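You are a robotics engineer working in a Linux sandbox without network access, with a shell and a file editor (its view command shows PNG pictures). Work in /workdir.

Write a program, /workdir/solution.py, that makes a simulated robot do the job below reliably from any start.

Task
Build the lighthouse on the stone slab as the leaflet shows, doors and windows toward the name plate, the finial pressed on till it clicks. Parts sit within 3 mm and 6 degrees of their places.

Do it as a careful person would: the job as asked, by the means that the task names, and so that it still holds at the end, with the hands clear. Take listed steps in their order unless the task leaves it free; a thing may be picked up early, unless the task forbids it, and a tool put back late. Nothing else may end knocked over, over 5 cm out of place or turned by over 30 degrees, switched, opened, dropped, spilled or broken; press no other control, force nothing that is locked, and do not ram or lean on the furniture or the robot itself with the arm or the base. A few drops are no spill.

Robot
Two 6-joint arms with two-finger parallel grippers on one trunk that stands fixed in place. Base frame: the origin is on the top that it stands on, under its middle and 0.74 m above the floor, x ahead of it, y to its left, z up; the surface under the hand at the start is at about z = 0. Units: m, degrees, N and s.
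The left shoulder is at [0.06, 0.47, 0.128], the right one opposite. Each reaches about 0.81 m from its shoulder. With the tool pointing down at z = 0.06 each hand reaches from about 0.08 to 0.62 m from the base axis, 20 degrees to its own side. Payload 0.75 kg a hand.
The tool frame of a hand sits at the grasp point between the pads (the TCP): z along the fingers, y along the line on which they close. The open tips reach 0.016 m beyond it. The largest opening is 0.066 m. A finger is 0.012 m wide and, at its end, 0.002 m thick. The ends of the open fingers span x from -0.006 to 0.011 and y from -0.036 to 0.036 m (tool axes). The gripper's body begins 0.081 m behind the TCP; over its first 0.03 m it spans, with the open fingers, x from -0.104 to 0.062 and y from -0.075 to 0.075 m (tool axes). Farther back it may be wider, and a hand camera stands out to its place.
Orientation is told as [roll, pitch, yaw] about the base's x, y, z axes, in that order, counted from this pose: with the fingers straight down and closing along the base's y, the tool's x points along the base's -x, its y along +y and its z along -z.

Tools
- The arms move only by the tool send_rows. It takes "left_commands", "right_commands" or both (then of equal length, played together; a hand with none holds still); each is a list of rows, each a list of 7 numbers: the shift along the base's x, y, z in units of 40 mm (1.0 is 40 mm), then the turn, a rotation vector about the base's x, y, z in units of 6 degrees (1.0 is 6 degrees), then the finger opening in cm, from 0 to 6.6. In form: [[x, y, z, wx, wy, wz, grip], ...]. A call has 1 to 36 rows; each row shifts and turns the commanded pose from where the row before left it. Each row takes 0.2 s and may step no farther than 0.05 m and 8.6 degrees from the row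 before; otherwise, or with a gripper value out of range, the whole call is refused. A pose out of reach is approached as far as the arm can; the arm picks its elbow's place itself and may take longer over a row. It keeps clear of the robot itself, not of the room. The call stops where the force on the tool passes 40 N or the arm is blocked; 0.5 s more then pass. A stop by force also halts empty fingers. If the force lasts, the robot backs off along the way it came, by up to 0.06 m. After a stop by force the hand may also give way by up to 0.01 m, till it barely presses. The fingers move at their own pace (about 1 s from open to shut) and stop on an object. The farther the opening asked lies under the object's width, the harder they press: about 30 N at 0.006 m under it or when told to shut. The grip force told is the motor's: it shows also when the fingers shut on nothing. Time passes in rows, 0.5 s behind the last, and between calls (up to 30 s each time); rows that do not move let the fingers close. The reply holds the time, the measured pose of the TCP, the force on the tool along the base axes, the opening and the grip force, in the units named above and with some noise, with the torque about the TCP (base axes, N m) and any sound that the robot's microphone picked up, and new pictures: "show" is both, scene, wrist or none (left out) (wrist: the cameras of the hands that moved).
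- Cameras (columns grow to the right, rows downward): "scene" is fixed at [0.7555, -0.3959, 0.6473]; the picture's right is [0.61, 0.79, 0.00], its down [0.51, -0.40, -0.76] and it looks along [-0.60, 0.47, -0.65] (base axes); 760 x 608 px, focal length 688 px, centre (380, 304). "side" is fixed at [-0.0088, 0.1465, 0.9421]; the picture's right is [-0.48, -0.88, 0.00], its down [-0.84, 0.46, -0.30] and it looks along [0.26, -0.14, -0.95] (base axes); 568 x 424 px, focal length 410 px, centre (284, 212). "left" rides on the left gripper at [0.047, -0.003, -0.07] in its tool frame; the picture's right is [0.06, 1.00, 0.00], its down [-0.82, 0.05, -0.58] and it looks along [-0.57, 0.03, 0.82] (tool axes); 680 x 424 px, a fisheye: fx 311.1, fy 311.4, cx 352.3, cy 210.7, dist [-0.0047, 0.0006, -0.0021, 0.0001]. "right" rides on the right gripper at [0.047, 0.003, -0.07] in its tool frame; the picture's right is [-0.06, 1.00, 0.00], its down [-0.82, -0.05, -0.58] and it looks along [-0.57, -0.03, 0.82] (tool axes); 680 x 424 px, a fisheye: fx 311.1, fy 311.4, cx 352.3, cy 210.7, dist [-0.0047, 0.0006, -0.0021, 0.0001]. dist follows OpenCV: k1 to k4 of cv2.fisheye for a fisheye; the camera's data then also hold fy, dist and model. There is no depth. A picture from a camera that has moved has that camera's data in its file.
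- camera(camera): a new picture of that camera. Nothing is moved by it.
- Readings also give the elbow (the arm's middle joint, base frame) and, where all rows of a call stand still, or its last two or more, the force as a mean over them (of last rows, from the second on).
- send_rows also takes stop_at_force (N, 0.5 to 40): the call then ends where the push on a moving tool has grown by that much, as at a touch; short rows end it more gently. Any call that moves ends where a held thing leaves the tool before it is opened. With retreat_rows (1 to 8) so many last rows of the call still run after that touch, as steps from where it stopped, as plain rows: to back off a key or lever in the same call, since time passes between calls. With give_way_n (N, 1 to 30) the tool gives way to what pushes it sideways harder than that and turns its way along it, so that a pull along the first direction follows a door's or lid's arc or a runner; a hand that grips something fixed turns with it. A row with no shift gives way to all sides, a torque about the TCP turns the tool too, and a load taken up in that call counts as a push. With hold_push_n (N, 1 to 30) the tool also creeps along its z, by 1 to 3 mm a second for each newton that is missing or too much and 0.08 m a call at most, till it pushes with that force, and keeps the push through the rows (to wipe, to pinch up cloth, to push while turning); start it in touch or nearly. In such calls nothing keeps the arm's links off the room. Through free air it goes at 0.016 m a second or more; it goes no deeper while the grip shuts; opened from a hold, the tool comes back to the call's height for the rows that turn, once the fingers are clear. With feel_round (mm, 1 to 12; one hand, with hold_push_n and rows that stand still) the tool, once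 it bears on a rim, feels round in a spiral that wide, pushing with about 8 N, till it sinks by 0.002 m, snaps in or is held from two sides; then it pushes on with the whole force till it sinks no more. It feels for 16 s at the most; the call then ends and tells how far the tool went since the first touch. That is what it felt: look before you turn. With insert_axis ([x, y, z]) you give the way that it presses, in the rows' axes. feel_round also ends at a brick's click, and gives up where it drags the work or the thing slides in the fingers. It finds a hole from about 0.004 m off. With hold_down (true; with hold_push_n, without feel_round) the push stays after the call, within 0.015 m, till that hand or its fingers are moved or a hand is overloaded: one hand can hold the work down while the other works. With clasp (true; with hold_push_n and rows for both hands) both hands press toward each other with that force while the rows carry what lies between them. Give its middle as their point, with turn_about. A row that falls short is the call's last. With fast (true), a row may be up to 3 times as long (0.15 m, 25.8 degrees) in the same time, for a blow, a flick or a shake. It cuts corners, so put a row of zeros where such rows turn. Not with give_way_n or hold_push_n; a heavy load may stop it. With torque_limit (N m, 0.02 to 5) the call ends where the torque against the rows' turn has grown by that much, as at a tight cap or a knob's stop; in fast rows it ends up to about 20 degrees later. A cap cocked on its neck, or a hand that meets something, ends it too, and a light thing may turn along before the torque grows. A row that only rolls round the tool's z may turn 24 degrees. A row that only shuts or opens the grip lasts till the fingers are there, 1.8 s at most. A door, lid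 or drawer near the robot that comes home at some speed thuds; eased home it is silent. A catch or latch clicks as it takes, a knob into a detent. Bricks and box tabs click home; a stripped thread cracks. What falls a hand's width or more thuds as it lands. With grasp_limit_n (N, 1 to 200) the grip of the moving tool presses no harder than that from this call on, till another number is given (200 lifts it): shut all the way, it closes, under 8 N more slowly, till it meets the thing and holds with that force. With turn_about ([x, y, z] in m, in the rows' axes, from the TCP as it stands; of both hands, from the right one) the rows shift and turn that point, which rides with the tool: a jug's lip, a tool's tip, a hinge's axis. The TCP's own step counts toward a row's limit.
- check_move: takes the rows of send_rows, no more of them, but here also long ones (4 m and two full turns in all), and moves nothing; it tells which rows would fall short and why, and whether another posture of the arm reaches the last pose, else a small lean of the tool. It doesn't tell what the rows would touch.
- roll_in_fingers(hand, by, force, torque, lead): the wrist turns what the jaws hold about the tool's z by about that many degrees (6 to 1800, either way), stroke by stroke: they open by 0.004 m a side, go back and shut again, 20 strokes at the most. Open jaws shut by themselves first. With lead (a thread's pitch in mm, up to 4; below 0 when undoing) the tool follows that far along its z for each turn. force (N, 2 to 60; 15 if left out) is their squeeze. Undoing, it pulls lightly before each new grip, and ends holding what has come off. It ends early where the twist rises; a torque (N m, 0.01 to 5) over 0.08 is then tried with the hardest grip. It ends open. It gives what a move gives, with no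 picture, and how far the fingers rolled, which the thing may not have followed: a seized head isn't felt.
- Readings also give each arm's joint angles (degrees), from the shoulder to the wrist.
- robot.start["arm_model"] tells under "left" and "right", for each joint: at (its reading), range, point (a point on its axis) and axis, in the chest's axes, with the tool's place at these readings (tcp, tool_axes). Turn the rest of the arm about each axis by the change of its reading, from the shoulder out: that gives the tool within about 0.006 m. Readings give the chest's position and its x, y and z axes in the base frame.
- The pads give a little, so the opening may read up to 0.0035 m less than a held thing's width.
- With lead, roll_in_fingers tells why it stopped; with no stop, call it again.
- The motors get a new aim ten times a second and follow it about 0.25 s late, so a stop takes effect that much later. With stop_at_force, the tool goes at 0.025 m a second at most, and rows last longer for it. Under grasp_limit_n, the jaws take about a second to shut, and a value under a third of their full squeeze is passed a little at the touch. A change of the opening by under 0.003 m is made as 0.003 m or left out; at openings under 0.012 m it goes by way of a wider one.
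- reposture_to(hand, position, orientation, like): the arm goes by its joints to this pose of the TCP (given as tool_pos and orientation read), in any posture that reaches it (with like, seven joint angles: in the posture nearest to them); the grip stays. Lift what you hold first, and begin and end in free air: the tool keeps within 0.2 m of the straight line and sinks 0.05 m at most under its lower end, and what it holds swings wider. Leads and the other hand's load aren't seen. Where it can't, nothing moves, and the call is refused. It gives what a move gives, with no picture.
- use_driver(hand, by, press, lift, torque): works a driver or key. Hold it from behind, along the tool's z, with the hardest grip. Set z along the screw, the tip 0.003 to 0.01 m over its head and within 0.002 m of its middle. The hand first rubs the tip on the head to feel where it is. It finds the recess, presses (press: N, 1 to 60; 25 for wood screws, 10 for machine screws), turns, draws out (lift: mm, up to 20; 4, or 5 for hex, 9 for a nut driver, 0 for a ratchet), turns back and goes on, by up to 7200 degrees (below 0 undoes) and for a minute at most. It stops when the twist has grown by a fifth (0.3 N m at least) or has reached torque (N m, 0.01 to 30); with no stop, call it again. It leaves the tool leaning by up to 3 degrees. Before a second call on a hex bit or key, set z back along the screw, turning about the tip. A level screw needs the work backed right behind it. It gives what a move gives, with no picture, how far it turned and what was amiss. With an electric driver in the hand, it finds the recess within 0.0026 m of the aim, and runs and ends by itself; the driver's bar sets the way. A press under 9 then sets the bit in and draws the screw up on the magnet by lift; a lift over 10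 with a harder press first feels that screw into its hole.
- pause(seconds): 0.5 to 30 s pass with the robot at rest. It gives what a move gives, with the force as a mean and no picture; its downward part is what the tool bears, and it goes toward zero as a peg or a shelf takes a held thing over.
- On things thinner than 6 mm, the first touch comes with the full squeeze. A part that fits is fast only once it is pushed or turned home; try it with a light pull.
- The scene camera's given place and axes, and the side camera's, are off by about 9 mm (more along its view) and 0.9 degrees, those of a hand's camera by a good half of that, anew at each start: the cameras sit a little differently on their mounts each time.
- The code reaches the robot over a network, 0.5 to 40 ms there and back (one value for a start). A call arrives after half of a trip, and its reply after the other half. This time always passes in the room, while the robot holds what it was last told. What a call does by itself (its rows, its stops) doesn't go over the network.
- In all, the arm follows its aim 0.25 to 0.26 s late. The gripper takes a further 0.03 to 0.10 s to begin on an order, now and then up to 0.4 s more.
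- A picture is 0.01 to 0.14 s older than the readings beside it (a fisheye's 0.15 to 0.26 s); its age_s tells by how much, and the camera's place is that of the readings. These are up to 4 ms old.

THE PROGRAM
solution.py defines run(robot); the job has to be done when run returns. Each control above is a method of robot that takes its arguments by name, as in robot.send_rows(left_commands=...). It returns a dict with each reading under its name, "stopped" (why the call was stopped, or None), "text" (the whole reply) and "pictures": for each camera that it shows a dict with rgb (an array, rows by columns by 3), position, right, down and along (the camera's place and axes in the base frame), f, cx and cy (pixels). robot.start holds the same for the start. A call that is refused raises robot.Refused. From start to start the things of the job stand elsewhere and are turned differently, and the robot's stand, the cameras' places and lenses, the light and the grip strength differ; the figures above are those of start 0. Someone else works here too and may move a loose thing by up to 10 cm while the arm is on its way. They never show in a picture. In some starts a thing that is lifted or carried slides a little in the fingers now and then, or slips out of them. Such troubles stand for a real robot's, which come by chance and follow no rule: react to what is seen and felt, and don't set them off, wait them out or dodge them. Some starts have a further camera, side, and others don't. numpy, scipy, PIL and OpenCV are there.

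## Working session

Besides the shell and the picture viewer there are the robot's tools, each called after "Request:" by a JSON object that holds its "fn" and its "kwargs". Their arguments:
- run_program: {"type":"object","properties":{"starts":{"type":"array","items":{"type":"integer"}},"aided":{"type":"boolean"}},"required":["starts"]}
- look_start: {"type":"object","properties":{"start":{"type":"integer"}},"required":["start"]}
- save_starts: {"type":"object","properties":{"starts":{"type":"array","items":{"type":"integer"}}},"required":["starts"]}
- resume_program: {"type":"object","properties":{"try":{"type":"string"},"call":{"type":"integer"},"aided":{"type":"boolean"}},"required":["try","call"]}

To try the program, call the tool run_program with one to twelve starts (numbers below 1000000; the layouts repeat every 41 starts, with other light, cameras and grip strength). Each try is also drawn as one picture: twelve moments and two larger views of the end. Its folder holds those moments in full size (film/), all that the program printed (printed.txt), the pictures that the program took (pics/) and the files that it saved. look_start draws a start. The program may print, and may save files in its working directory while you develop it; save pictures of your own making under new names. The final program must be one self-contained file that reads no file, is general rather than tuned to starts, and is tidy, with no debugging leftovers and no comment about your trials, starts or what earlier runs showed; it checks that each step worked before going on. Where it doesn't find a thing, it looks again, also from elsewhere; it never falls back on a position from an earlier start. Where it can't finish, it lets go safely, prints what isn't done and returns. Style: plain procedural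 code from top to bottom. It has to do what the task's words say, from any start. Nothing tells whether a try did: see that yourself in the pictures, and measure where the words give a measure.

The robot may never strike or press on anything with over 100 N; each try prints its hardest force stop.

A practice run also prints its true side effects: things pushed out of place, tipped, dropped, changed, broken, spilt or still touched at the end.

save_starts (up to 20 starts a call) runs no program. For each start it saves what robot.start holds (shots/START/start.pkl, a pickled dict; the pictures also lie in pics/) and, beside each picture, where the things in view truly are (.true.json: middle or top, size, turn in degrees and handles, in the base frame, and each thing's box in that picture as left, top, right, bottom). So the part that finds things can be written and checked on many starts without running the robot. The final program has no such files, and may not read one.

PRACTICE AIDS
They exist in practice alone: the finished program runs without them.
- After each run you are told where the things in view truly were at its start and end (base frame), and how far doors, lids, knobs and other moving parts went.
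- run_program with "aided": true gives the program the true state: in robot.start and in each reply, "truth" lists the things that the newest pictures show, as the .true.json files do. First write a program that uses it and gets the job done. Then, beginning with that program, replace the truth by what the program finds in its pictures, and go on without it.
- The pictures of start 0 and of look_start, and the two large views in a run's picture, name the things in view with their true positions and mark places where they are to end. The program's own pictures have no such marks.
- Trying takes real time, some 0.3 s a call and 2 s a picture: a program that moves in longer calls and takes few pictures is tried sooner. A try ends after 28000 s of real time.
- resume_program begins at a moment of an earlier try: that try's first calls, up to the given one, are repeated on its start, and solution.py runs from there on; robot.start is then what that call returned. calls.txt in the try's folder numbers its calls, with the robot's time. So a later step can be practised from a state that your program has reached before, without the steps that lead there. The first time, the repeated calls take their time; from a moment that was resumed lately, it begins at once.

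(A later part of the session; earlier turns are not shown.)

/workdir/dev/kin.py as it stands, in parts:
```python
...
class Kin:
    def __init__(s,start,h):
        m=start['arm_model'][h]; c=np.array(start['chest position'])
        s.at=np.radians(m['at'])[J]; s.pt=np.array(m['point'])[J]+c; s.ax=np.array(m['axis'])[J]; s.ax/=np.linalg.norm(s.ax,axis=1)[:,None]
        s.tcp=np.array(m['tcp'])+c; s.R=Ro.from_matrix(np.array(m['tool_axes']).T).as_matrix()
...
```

View /workdir/v/a.jpg

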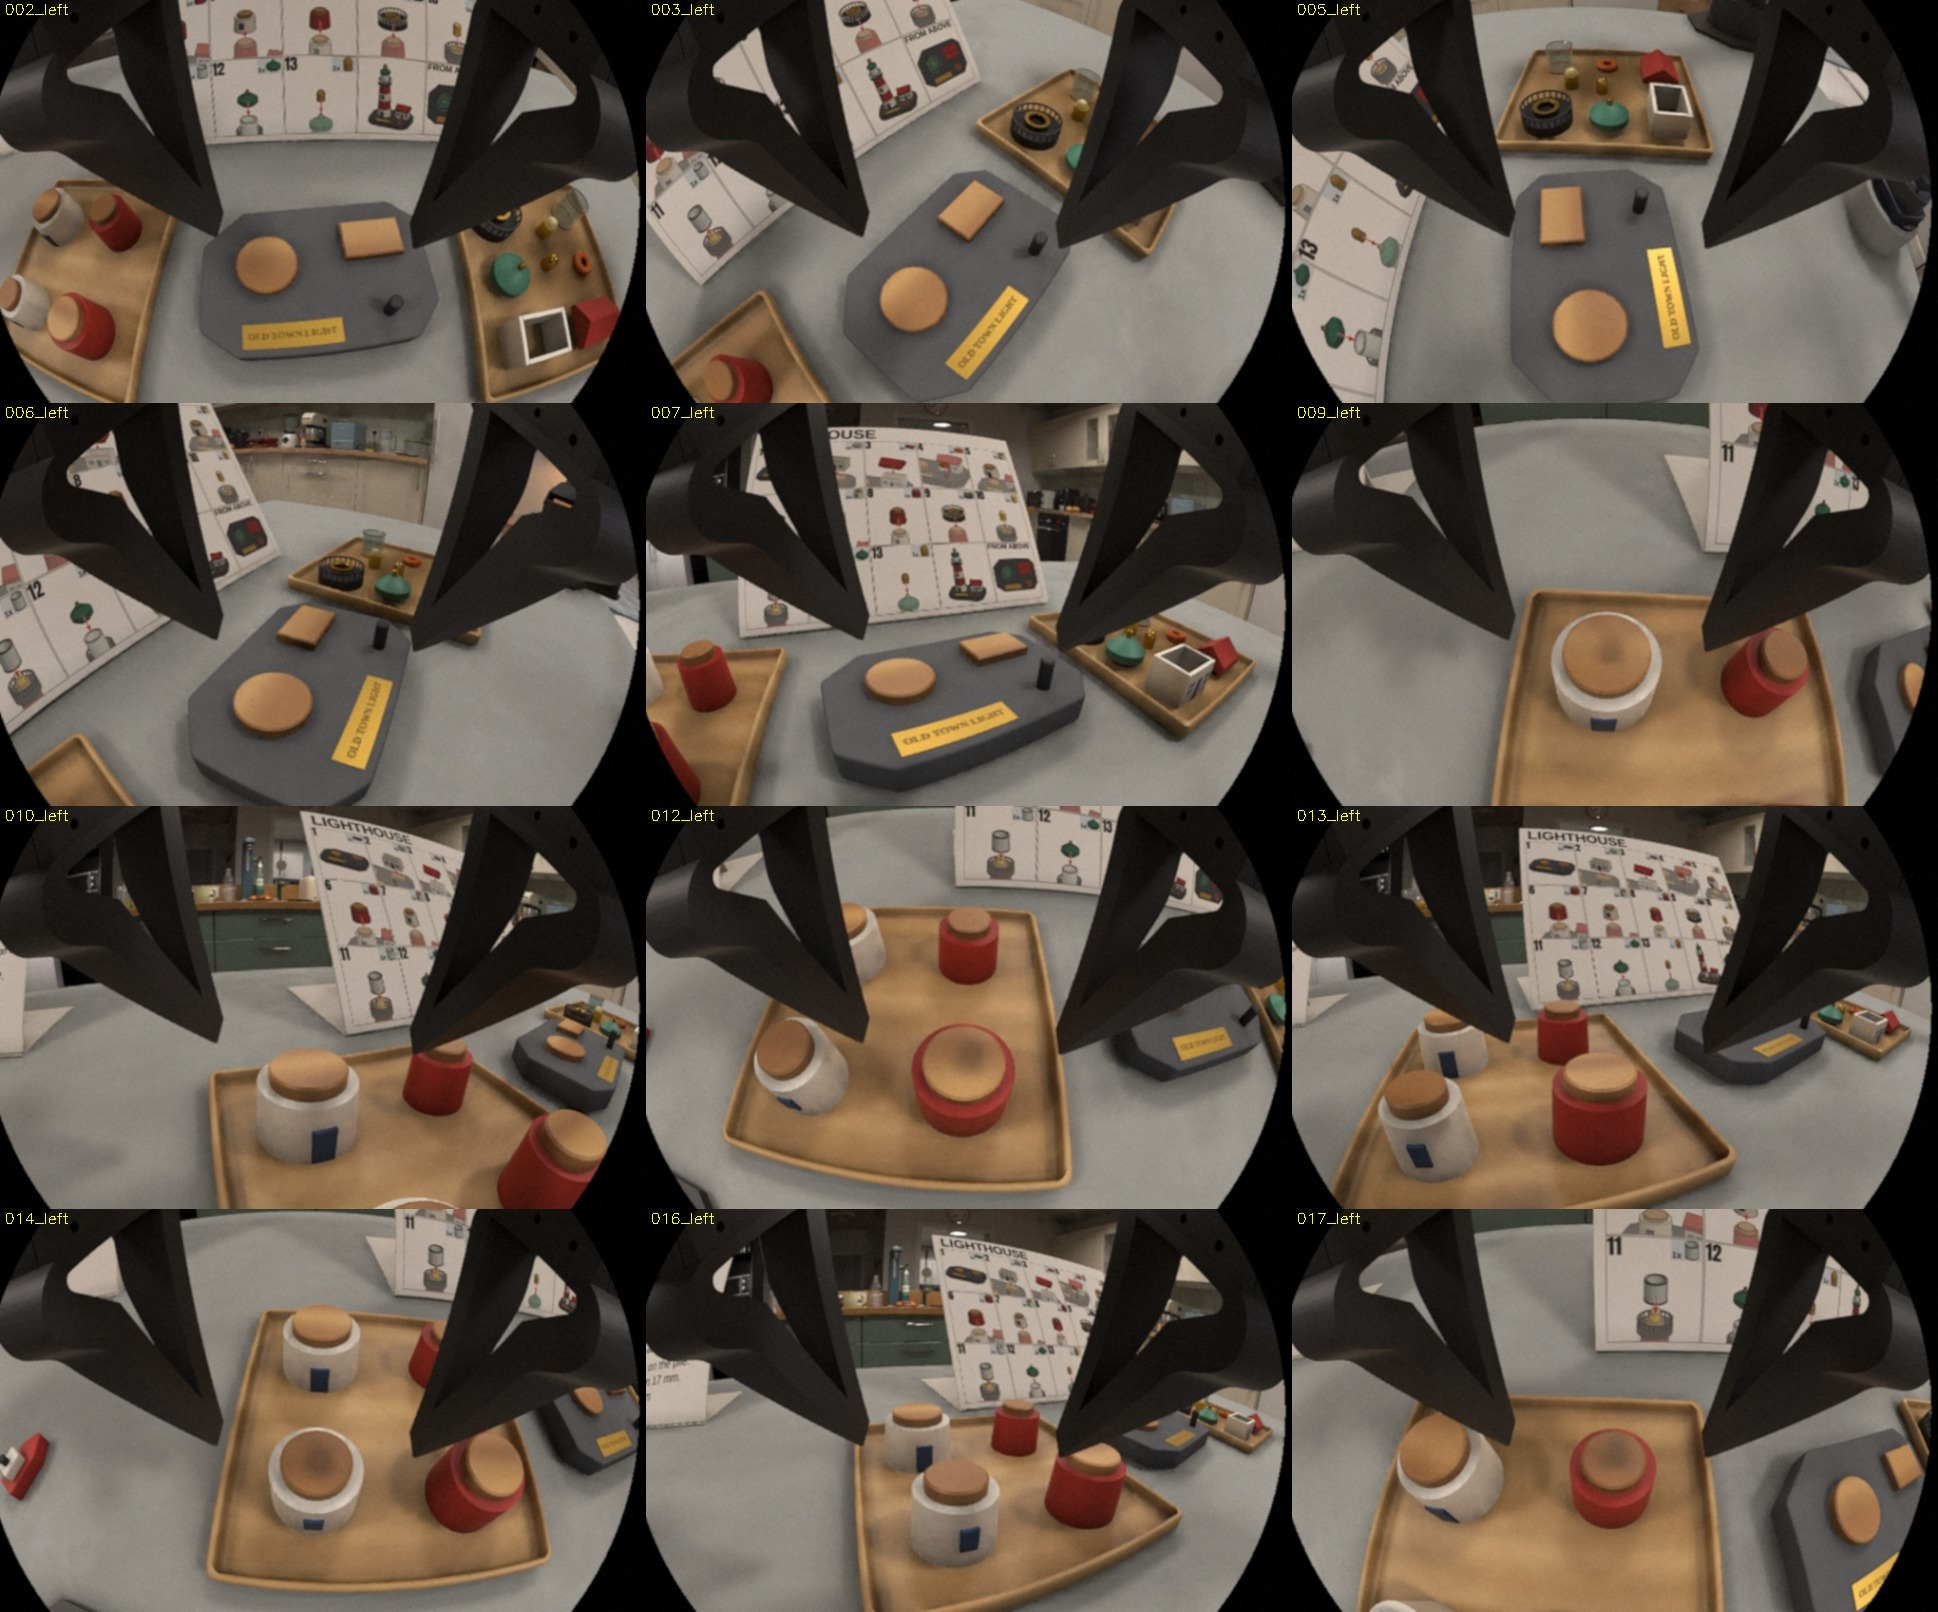

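View /workdir/v/b.jpg

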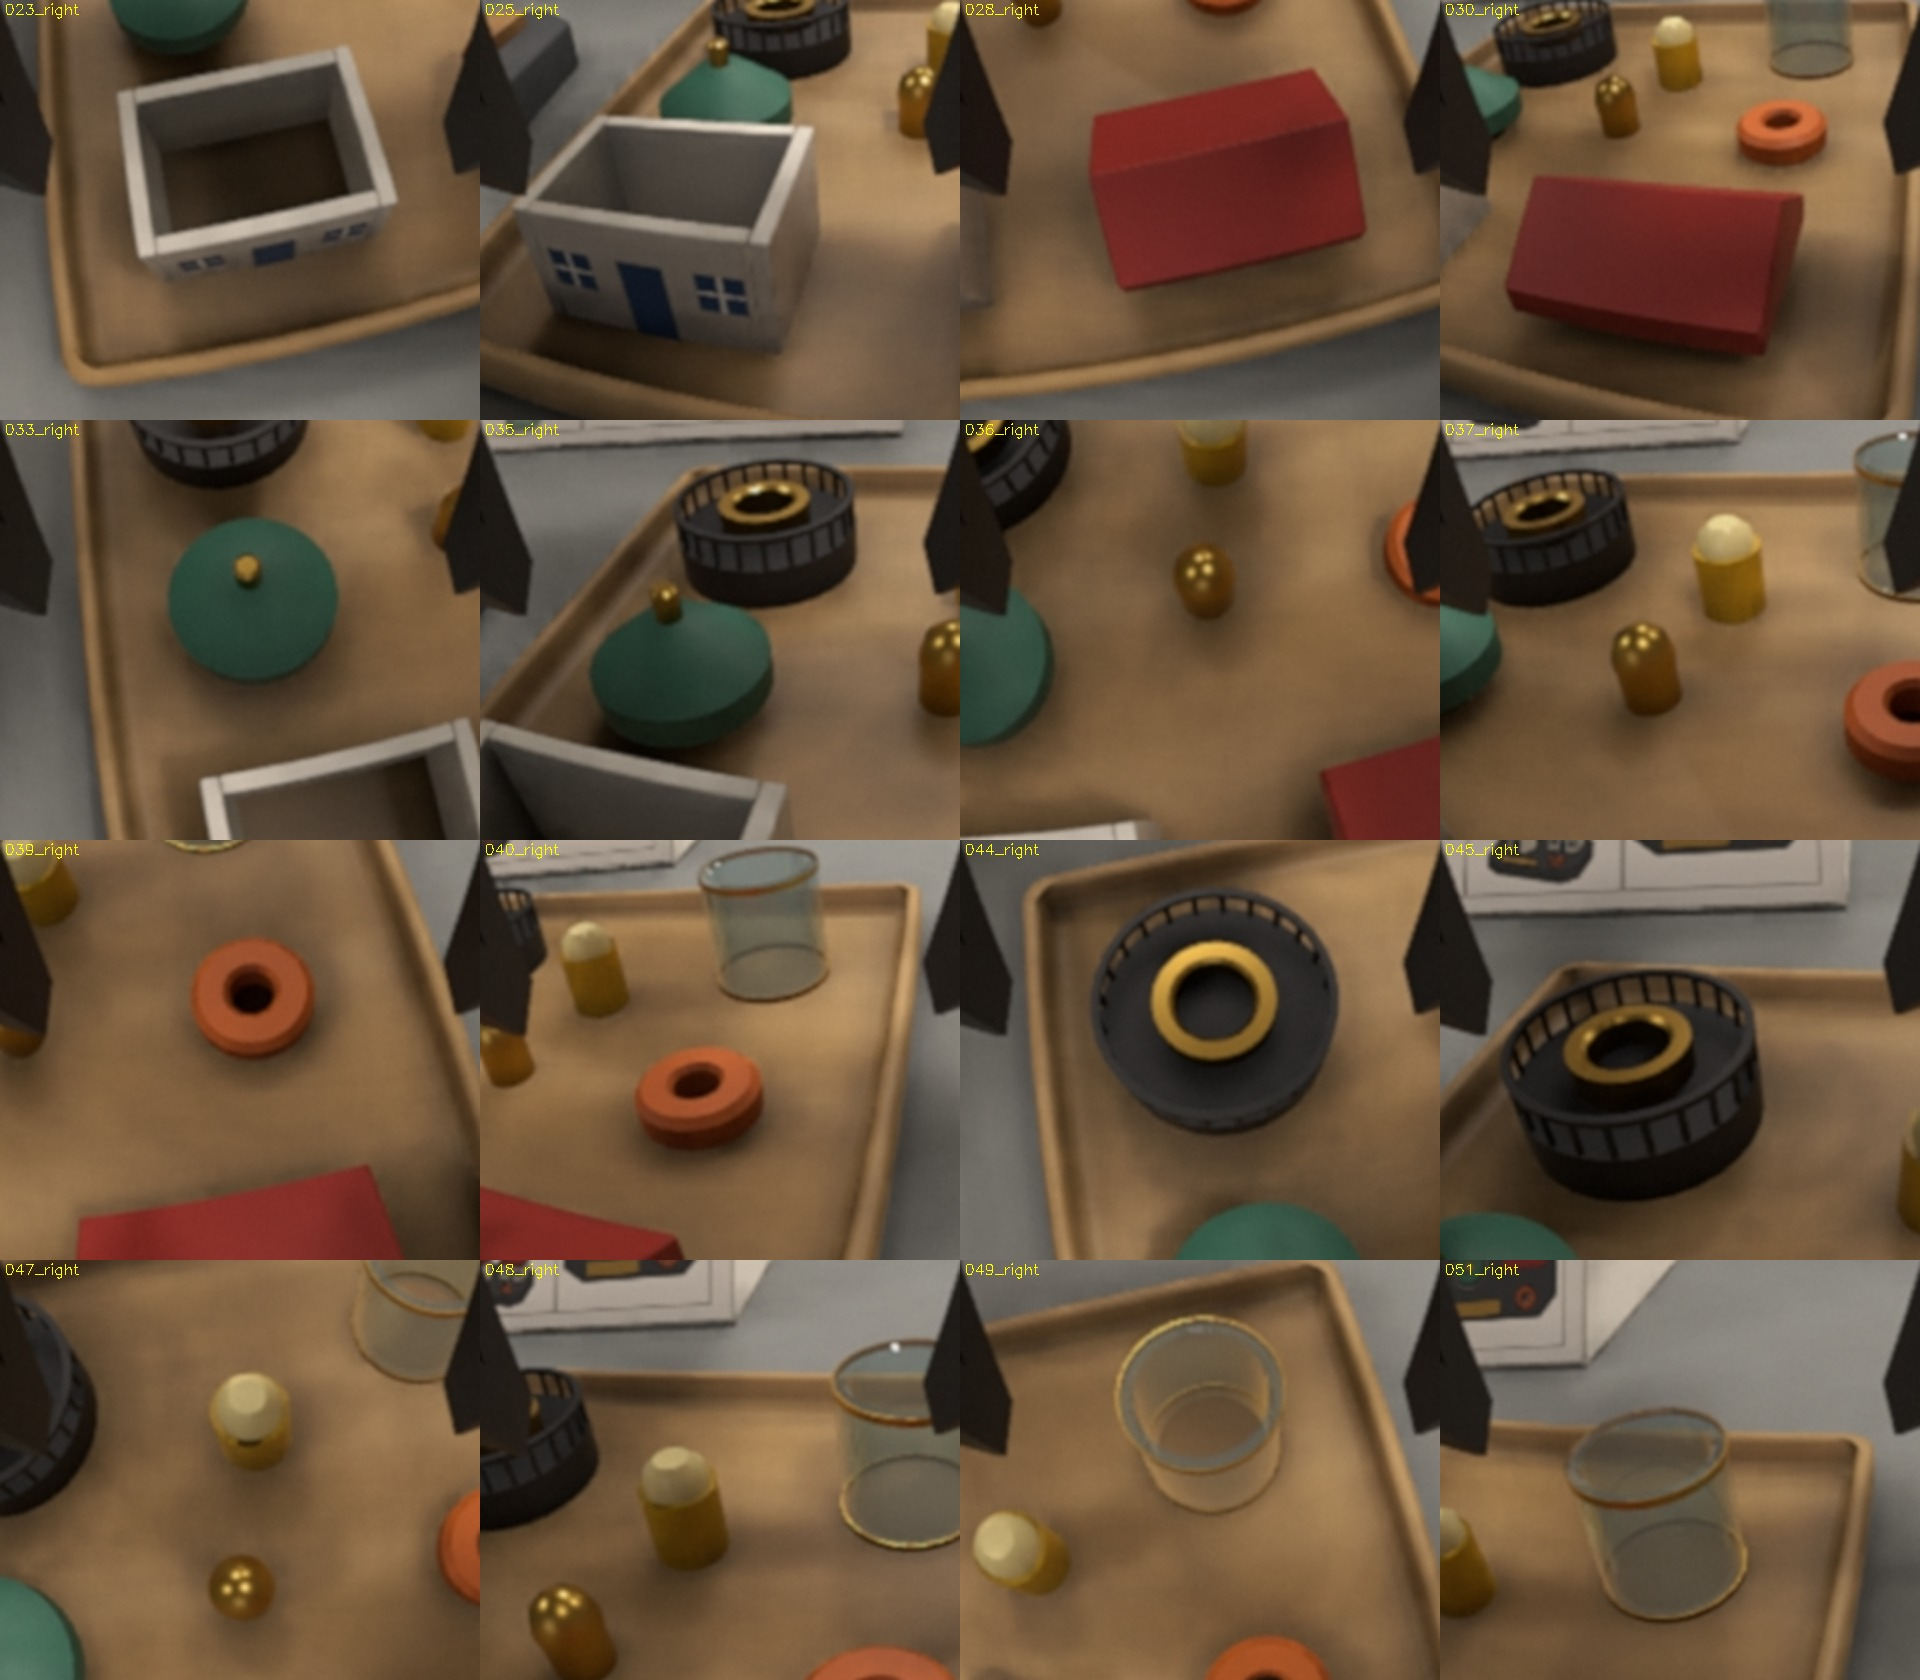

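```bash
cd /workdir; cat > dev/p2_vision.py <<'E'


# ---------------------------------------------------------------- geometry

def rot(w):
    """Rotation matrix of a rotation vector (radians)."""
    return cv2.Rodrigues(np.asarray(w, float))[0]


def rotvec(R):
    return Rotation.from_matrix(R).as_rotvec()


def unit(v):
    return v / (np.linalg.norm(v, axis=-1, keepdims=True) + 1e-12)


def pose(p=(0, 0, 0), R=np.eye(3)):
    T = np.eye(4)
    T[:3, :3], T[:3, 3] = R, p
    return T


def upright(x, y, z, yaw=0.0):
    return pose((x, y, z), rot([0, 0, yaw]))


def apply(T, points):
    return np.asarray(points) @ T[:3, :3].T + T[:3, 3]


def inverse(T):
    return pose(-T[:3, :3].T @ T[:3, 3], T[:3, :3].T)


def nudged(T, step):
    """T shifted by step[:3] and turned about its own origin by step[3:], in base axes."""
    return pose(T[:3, 3] + step[:3], rot(step[3:]) @ T[:3, :3])


def difference(T, origin):
    """The step that takes origin to T."""
    return np.r_[T[:3, 3] - origin[:3, 3], rotvec(T[:3, :3] @ origin[:3, :3].T)]


def yaw_of(T):
    return np.arctan2(T[1, 0] - T[0, 1], T[0, 0] + T[1, 1])


def angle_between(a, b):
    return np.arccos(np.clip(unit(a) @ unit(b), -1, 1))


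def wrap(angle, period=2 * np.pi):
    return (angle + period / 2) % period - period / 2


# ---------------------------------------------------------------- solids and rays

def lathe(rows, at=(0, 0)):
    """A turned solid. Rows are (radius, height, paint up to the next row) in mm, outside first, going up."""
    profile = np.array([row[:2] for row in rows], float) * MM
    return dict(profile=profile, at=np.array([*at, 0.0]) * MM, paint=np.array([PAINTS.index(row[2]) for row in rows[:-1]]))


def block(corners, paint):
    """A convex solid with these corners (mm)."""
    corners = np.array(corners, float) * MM
    planes = ConvexHull(corners).equations
    planes = planes[np.unique(planes.round(5) + 0.0, axis=0, return_index=True)[1]]
    on = np.abs(corners @ planes[:, :3].T + planes[:, 3]) < 1e-7
    edges = [(corners[i], corners[j]) for i in range(len(corners)) for j in range(i) if (on[i] & on[j]).sum() >= 2]
    return dict(planes=planes, edges=np.array(edges), paint=PAINTS.index(paint))


def box(x0, x1, y0, y1, z0, z1, paint):
    return block([(x, y, z) for x in (x0, x1) for y in (y0, y1) for z in (z0, z1)], paint)


def shape(*solids):
    """Solids that move together, with their bounding box."""
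    points = []
    for solid in solids:
        if "profile" in solid:
            points += [solid["at"] + (s * r, s * r, z) for r, z in solid["profile"] for s in (-1, 1)]
        else:
            points += list(solid["edges"].reshape(-1, 3))
    return dict(solids=solids, low=np.min(points, 0), high=np.max(points, 0))


def hit_lathe(solid, origin, rays):
    o = origin - solid["at"]
    (r0, z0), (r1, z1) = solid["profile"][:-1].T, solid["profile"][1:].T
    a, b = z1 - z0, r0 - r1
    dx, dy, dz = rays.T[:, :, None]
    k = a * r0 + b * (z0 - o[2])
    A = a * a * (dx * dx + dy * dy) - (b * dz) ** 2
    B = a * a * (o[0] * dx + o[1] * dy) + k * b * dz
    C = a * a * (o[0] ** 2 + o[1] ** 2) - k * k
    with np.errstate(all="ignore"):
        root = np.sqrt(np.where(a == 0, 0, B * B - A * C))
        t = (-B - root) / A
        r, z = np.hypot(o[0] + t * dx, o[1] + t * dy), o[2] + t * dz
        other = (a * r + b * z - a * r0 - b * z0) ** 2 > 1e-12 * (a * a + b * b)
        t = np.where(other | (a < 0), (-B + root) / A, t)
        r, z = np.hypot(o[0] + t * dx, o[1] + t * dy), o[2] + t * dz
        along = ((z - z0) * a - (r - r0) * b) / (a * a + b * b)
        off = (a * r + b * z - a * r0 - b * z0) ** 2 > 1e-12 * (a * a + b * b)
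        t = np.where((t > 0) & (along >= 0) & (along <= 1) & ~off, t, np.inf)
    i = t.argmin(1)
    t = t[np.arange(len(t)), i]
    radial = unit((o + np.minimum(t, 9)[:, None] * rays) * [1, 1, 0])
    return t, unit(radial * a[i, None] + np.outer(b[i], UP)), solid["paint"][i]


def hit_block(solid, origin, rays):
    normals = solid["planes"][:, :3]
    slope = rays @ normals.T + 1e-15
    t = -(normals @ origin + solid["planes"][:, 3]) / slope
    enter = np.where(slope < 0, t, -np.inf)
    first, last = enter.max(1), np.where(slope > 0, t, np.inf).min(1)
    return np.where((first < last) & (first > 0), first, np.inf), normals[enter.argmax(1)], np.full(len(rays), solid["paint"])


def cast(bodies, origin, rays):
    """What each ray meets first: distance, surface normal, paint and index of the body (-1: the table or beyond)."""
    depth = np.where(rays[:, 2] < -0.1, -origin[2] / np.minimum(rays[:, 2], -0.1), 9.0)
    normal, index = np.tile(UP, (len(rays), 1)), np.full(len(rays), -1)
    paint = np.full(len(rays), PAINTS.index("table"))
    for i, body in enumerate(bodies):
        R, form = body["T"][:3, :3], body["shape"]
        o, d = (origin - body["T"][:3, 3]) @ R, rays @ R
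        t0, t1 = (form["low"] - o) / (d + 1e-15), (form["high"] - o) / (d + 1e-15)
        near = np.nonzero(np.minimum(t0, t1).max(1).clip(0) <= np.maximum(t0, t1).min(1))[0]
        for solid in form["solids"] if len(near) else ():
            t, n, colour = (hit_lathe if "profile" in solid else hit_block)(solid, o, d[near])
            won = t < depth[near] + np.where(index[near] < 0, 0.02, 0)
            at = near[won]
            depth[at], normal[at], paint[at], index[at] = t[won], n[won] @ R.T, colour[won], i
    return depth, normal, paint, index


def outline(form, eye, spacing):
    """Points on the edges and contours of a shape as seen from eye, and their tangents, in its own frame."""
    points, tangents, lines = [np.zeros((0, 3))], [np.zeros((0, 3))], []
    for solid in form["solids"]:
        if "profile" not in solid:
            lines += list(solid["edges"])
            continue
        e, profile = eye - solid["at"], solid["profile"]
        for r, z in profile[profile[:, 0] > 0]:
            t = np.linspace(0, 2 * np.pi, max(10, int(2 * np.pi * r / spacing)), endpoint=False) + z * 977
            points.append(solid["at"] + np.c_[r * np.cos(t), r * np.sin(t), 0 * t + z])
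            tangents.append(np.c_[-np.sin(t), np.cos(t), 0 * t])
        for (r0, z0), (r1, z1) in zip(profile[:-1], profile[1:]):
            cosine = (r0 + (r1 - r0) * (e[2] - z0) / (z1 - z0)) / np.hypot(*e[:2]) if z1 > z0 else 2
            for side in (-1, 1) if abs(cosine) < 1 else ():
                t = np.arctan2(e[1], e[0]) + side * np.arccos(cosine)
                lines.append([solid["at"] + (r * np.cos(t), r * np.sin(t), z) for r, z in ((r0, z0), (r1, z1))])
    for a, b in lines:
        n = int(np.linalg.norm(b - a) / spacing + 0.6)
        points.append(a + np.outer((np.arange(n) + 0.5) / max(n, 1), b - a))
        tangents.append(np.tile(unit(b - a), (n, 1)))
    return np.vstack(points), np.vstack(tangents)


# ---------------------------------------------------------------- cameras

def make_view(picture):
    """A picture with its lens and its camera's pose as read."""
    axes = Rotation.from_matrix(np.array([picture["right"], picture["down"], picture["along"]]).T).as_matrix()
    return dict(rgb=np.asarray(picture["rgb"], np.float32), T=pose(picture["position"], axes),
                focal=np.array([picture["f"], picture.get("fy", picture["f"])]),
                centre=np.array([picture["cx"], picture["cy"]]),
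                dist=np.array(picture["dist"]) if picture.get("model") == "fisheye" else None)


def stretch(view, angle):
    return 1 + sum(k * angle ** (2 * i + 2) for i, k in enumerate(view["dist"]))


def project(view, points):
    c = (points - view["T"][:3, 3]) @ view["T"][:3, :3]
    if view["dist"] is None:
        scale = 1 / np.maximum(c[..., 2], 1e-6)
    else:
        rho = np.hypot(c[..., 0], c[..., 1]) + 1e-12
        angle = np.arctan2(rho, c[..., 2])
        scale = angle * stretch(view, np.minimum(angle, 1.3)) / rho
    return view["centre"] + view["focal"] * c[..., :2] * scale[..., None]


def rays_of(view, pixels):
    m = (pixels - view["centre"]) / view["focal"]
    rho = np.linalg.norm(m, axis=-1, keepdims=True) + 1e-12
    angle = np.arctan(rho) if view["dist"] is None else rho / stretch(view, rho / stretch(view, rho))
    return np.concatenate([m / rho * np.sin(angle), np.cos(angle)], -1) @ view["T"][:3, :3].T


def in_picture(view, pixels, margin=3):
    height, width = view["rgb"].shape[:2]
    inside = ((pixels > margin) & (pixels < (width - 1 - margin, height - 1 - margin))).all(-1)
    if view["dist"] is not None:
        inside &= np.linalg.norm((pixels - view["centre"]) / view["focal"], axis=-1) < FISHEYE_RIM
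    return inside


def sample(image, pixels):
    """Interpolated values of an image at an array of pixels."""
    flat = pixels.reshape(-1, 2).astype(np.float32)
    grid = np.resize(flat, (len(flat) // 1024 + 1, 1024, 2)) if len(flat) else np.zeros((1, 1, 2), np.float32)
    values = cv2.remap(image, grid, None, cv2.INTER_LINEAR, borderMode=cv2.BORDER_REPLICATE)
    return values.reshape(-1, *image.shape[2:])[:len(flat)].reshape(*pixels.shape[:-1], *image.shape[2:])


def shade(paint, normal):
    """The colour that a surface is expected to show under light from above."""
    return COLOURS[paint] * (0.68 + 0.32 * normal[..., 2:])
E
cat > dev/p1_head.py <<'E'
import cv2
import numpy as np
from scipy.ndimage import gaussian_filter1d
from scipy.spatial import ConvexHull
from scipy.spatial.transform import Rotation

MM, DEG = 0.001, np.pi / 180
UP = np.array([0.0, 0.0, 1.0])
FISHEYE_RIM = 1.07

PALETTE = dict(table=(145, 143, 140), tray=(170, 130, 80), stone=(85, 85, 88), wood=(195, 140, 90), plate=(205, 160, 60),
               black=(48, 46, 46), finger=(30, 28, 26), white=(195, 185, 175), red=(150, 45, 42), blue=(35, 55, 100),
               green=(60, 115, 88), orange=(205, 100, 52), yellow=(185, 140, 30), bulb=(205, 190, 130),
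               brass=(170, 125, 45), glass=(140, 130, 105), shadow=(45, 30, 15))
PAINTS, COLOURS = list(PALETTE), np.array(list(PALETTE.values()), float)
E
cat > dev/mk.py <<'E'
import glob,sys,types
def load(upto=9):
    src=''.join(open(f).read() for f in sorted(glob.glob('/workdir/dev/p[0-9]_*.py')) if int(f.split('/p')[-1][0])<=upto)
    open('/workdir/dev/_all.py','w').write(src)
    return src
if __name__=='__main__':
    open('/workdir/solution.py','w').write(load()+''.join(open(f).read() for f in sys.argv[1:]))
E
python3 -c "
import sys; sys.path.insert(0,'dev')
import mk; mk.load()
from _all import *
import pickle
np.set_printoptions(precision=1,suppress=True)
L=pickle.load(open('runs/006_start22/log.pkl','rb'))
V=[make_view(e['r']['pictures'][e['h']]) for e in L[1:] if e['r']['pictures']]
print(len(V))
cv2.imwrite('v/a.jpg',np.vstack([cv2.resize(V[i]['rgb'][::-1,::-1,::-1][190:424,170:510],None,fx=3,fy=3,interpolation=cv2.INTER_CUBIC) for i in (0,4)]))
"
```

```text
31[ WARN:0@0.539] global loadsave.cpp:1063 imwrite_ Unsupported depth image for selected encoder is fallbacked to CV_8U.
```

View /workdir/v/a.jpg

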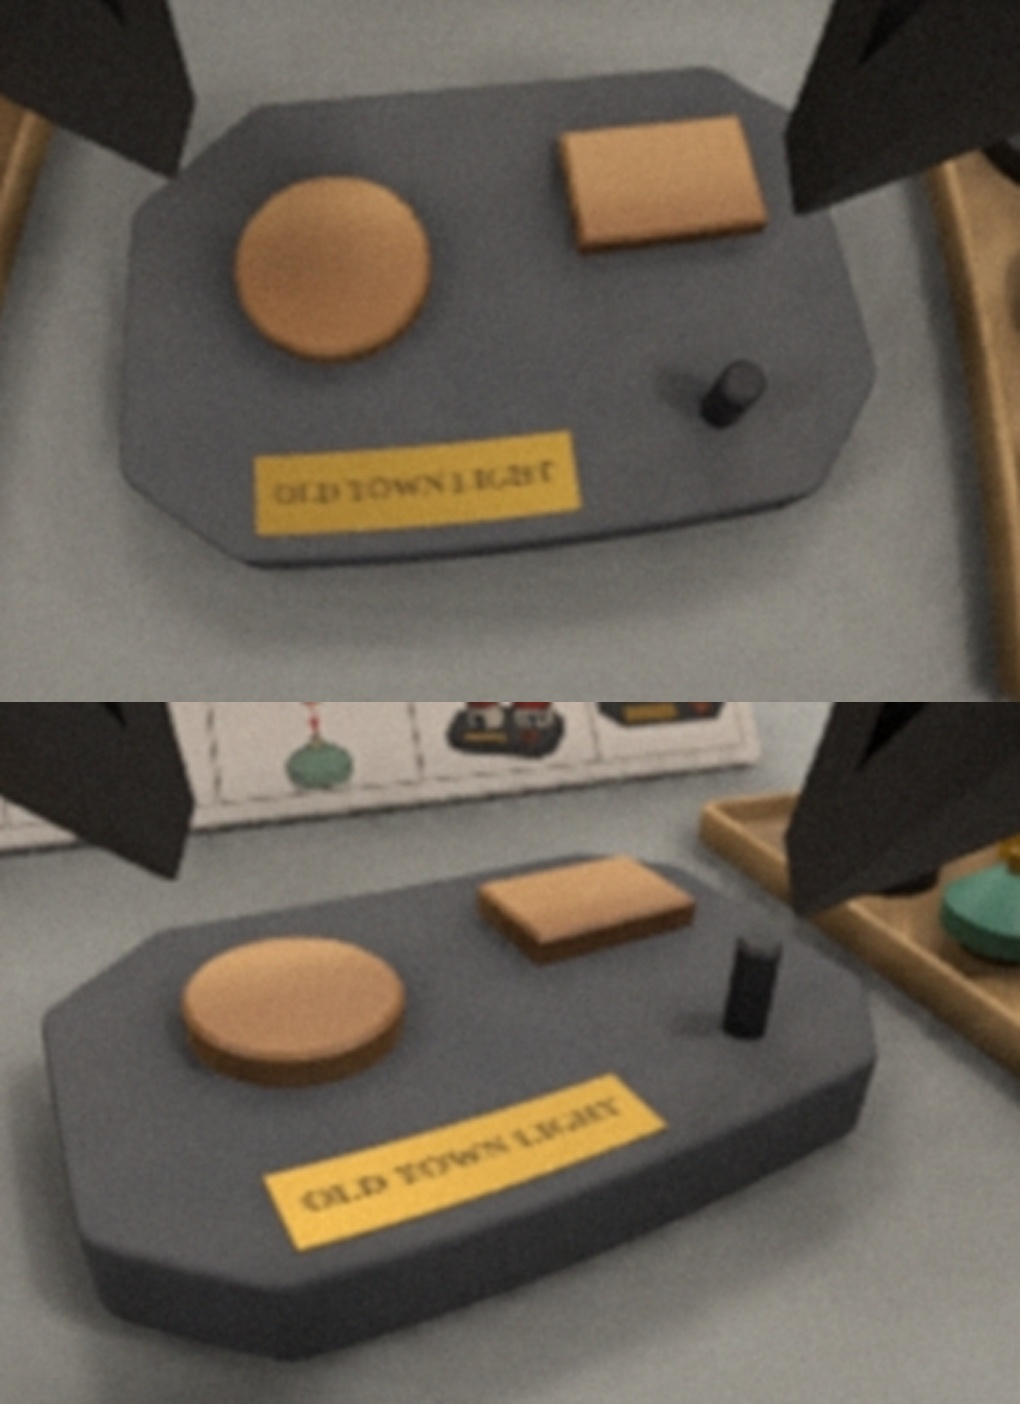

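```bash
cd /workdir; cat > dev/t_slab.py <<'E'
import sys; sys.path.insert(0,'dev')
from _all import *
import pickle
from scipy.optimize import least_squares
np.set_printoptions(precision=1,suppress=True)
L=pickle.load(open('runs/006_start22/log.pkl','rb'))
V=[make_view(e['r']['pictures'][e['h']]) for e in L[1:] if e['r']['pictures']]
names='x1 y1 h px py pw pd rx ry rw rd rh cx cy bx by'.split()
x0=[68,38,22,-25,-42,35,9,45,25,22,14,6,-38,10,50,-30]
def pts(p):
    g=dict(zip(names,p)); globals().update(g)
    o=[(-90,y1,h),(-x1,60,h),(x1,60,h),(90,-y1,h),(x1,-60,h),(-x1,-60,h),(-90,-y1,h),(-x1,-60,0),(-90,-y1,0)]
    o+=[(px+a*pw,py+b*pd,h) for a,b in((-1,1),(1,1),(1,-1),(-1,-1))]+[(rx+a*rw,ry+b*rd,h+rh) for a,b in((-1,1),(1,1),(1,-1),(-1,-1))]
    return np.array(o+[(cx,cy,h+8),(bx,by,46),(bx,by,h)])*MM
N=(np.nan,np.nan)
A=np.array([(135,215),(255,105),(710,68),(875,378),(812,490),(248,560),(122,468),N,N,(255,458),(570,430),(580,508),(256,536),(562,132),(737,116),(766,222),(581,244),(333,266),(743,378),(721,410)])
B=np.array([(44,1018),(155,932),N,(877,1055),N,(288,1290),(85,1245),(298,1360),(108,1315),(264,1176),(613,1073),(667,1127),(299,1250),(480,890),(625,856),(694,897),(542,942),(293,993),(760,942),(745,1030)])-(0,702)
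S=upright(.329,.064,0,-82*DEG)
def res(x):
    P=apply(S,pts(x[12:]));o=[]
    for k,(v,U) in enumerate(((V[0],A),(V[4],B))):
        u=np.array([679,423])-((U-1)/3+(170,190))
        o.append(np.nan_to_num(project(dict(v,T=nudged(v['T'],x[6*k:6*k+6])),P)-u).ravel())
    return np.concatenate(o)
r=least_squares(res,np.r_[np.zeros(12),x0],x_scale='jac')
print(np.sqrt(np.mean(r.fun**2)),dict(zip(names,r.x[12:].round(1).tolist())))
for k in(0,6): print(r.x[k:k+3]*1000,r.x[k+3:k+6]/DEG)
E
python3 dev/t_slab.py
```

```text
2.8043592411335534 {'x1': 62.7, 'y1': 37.5, 'h': 20.0, 'px': -22.6, 'py': -42.0, 'pw': 36.2, 'pd': 9.3, 'rx': 41.9, 'ry': 20.5, 'rw': 22.6, 'rd': 15.0, 'rh': 15.7, 'cx': -38.2, 'cy': 10.9, 'bx': 48.5, 'by': -33.3}
[-0.9 -4.3  0.1] [ 1.6  0.3 -1. ]
[ -7.   10.  -10.3] [-2.4 -2.8 -1.6]
```

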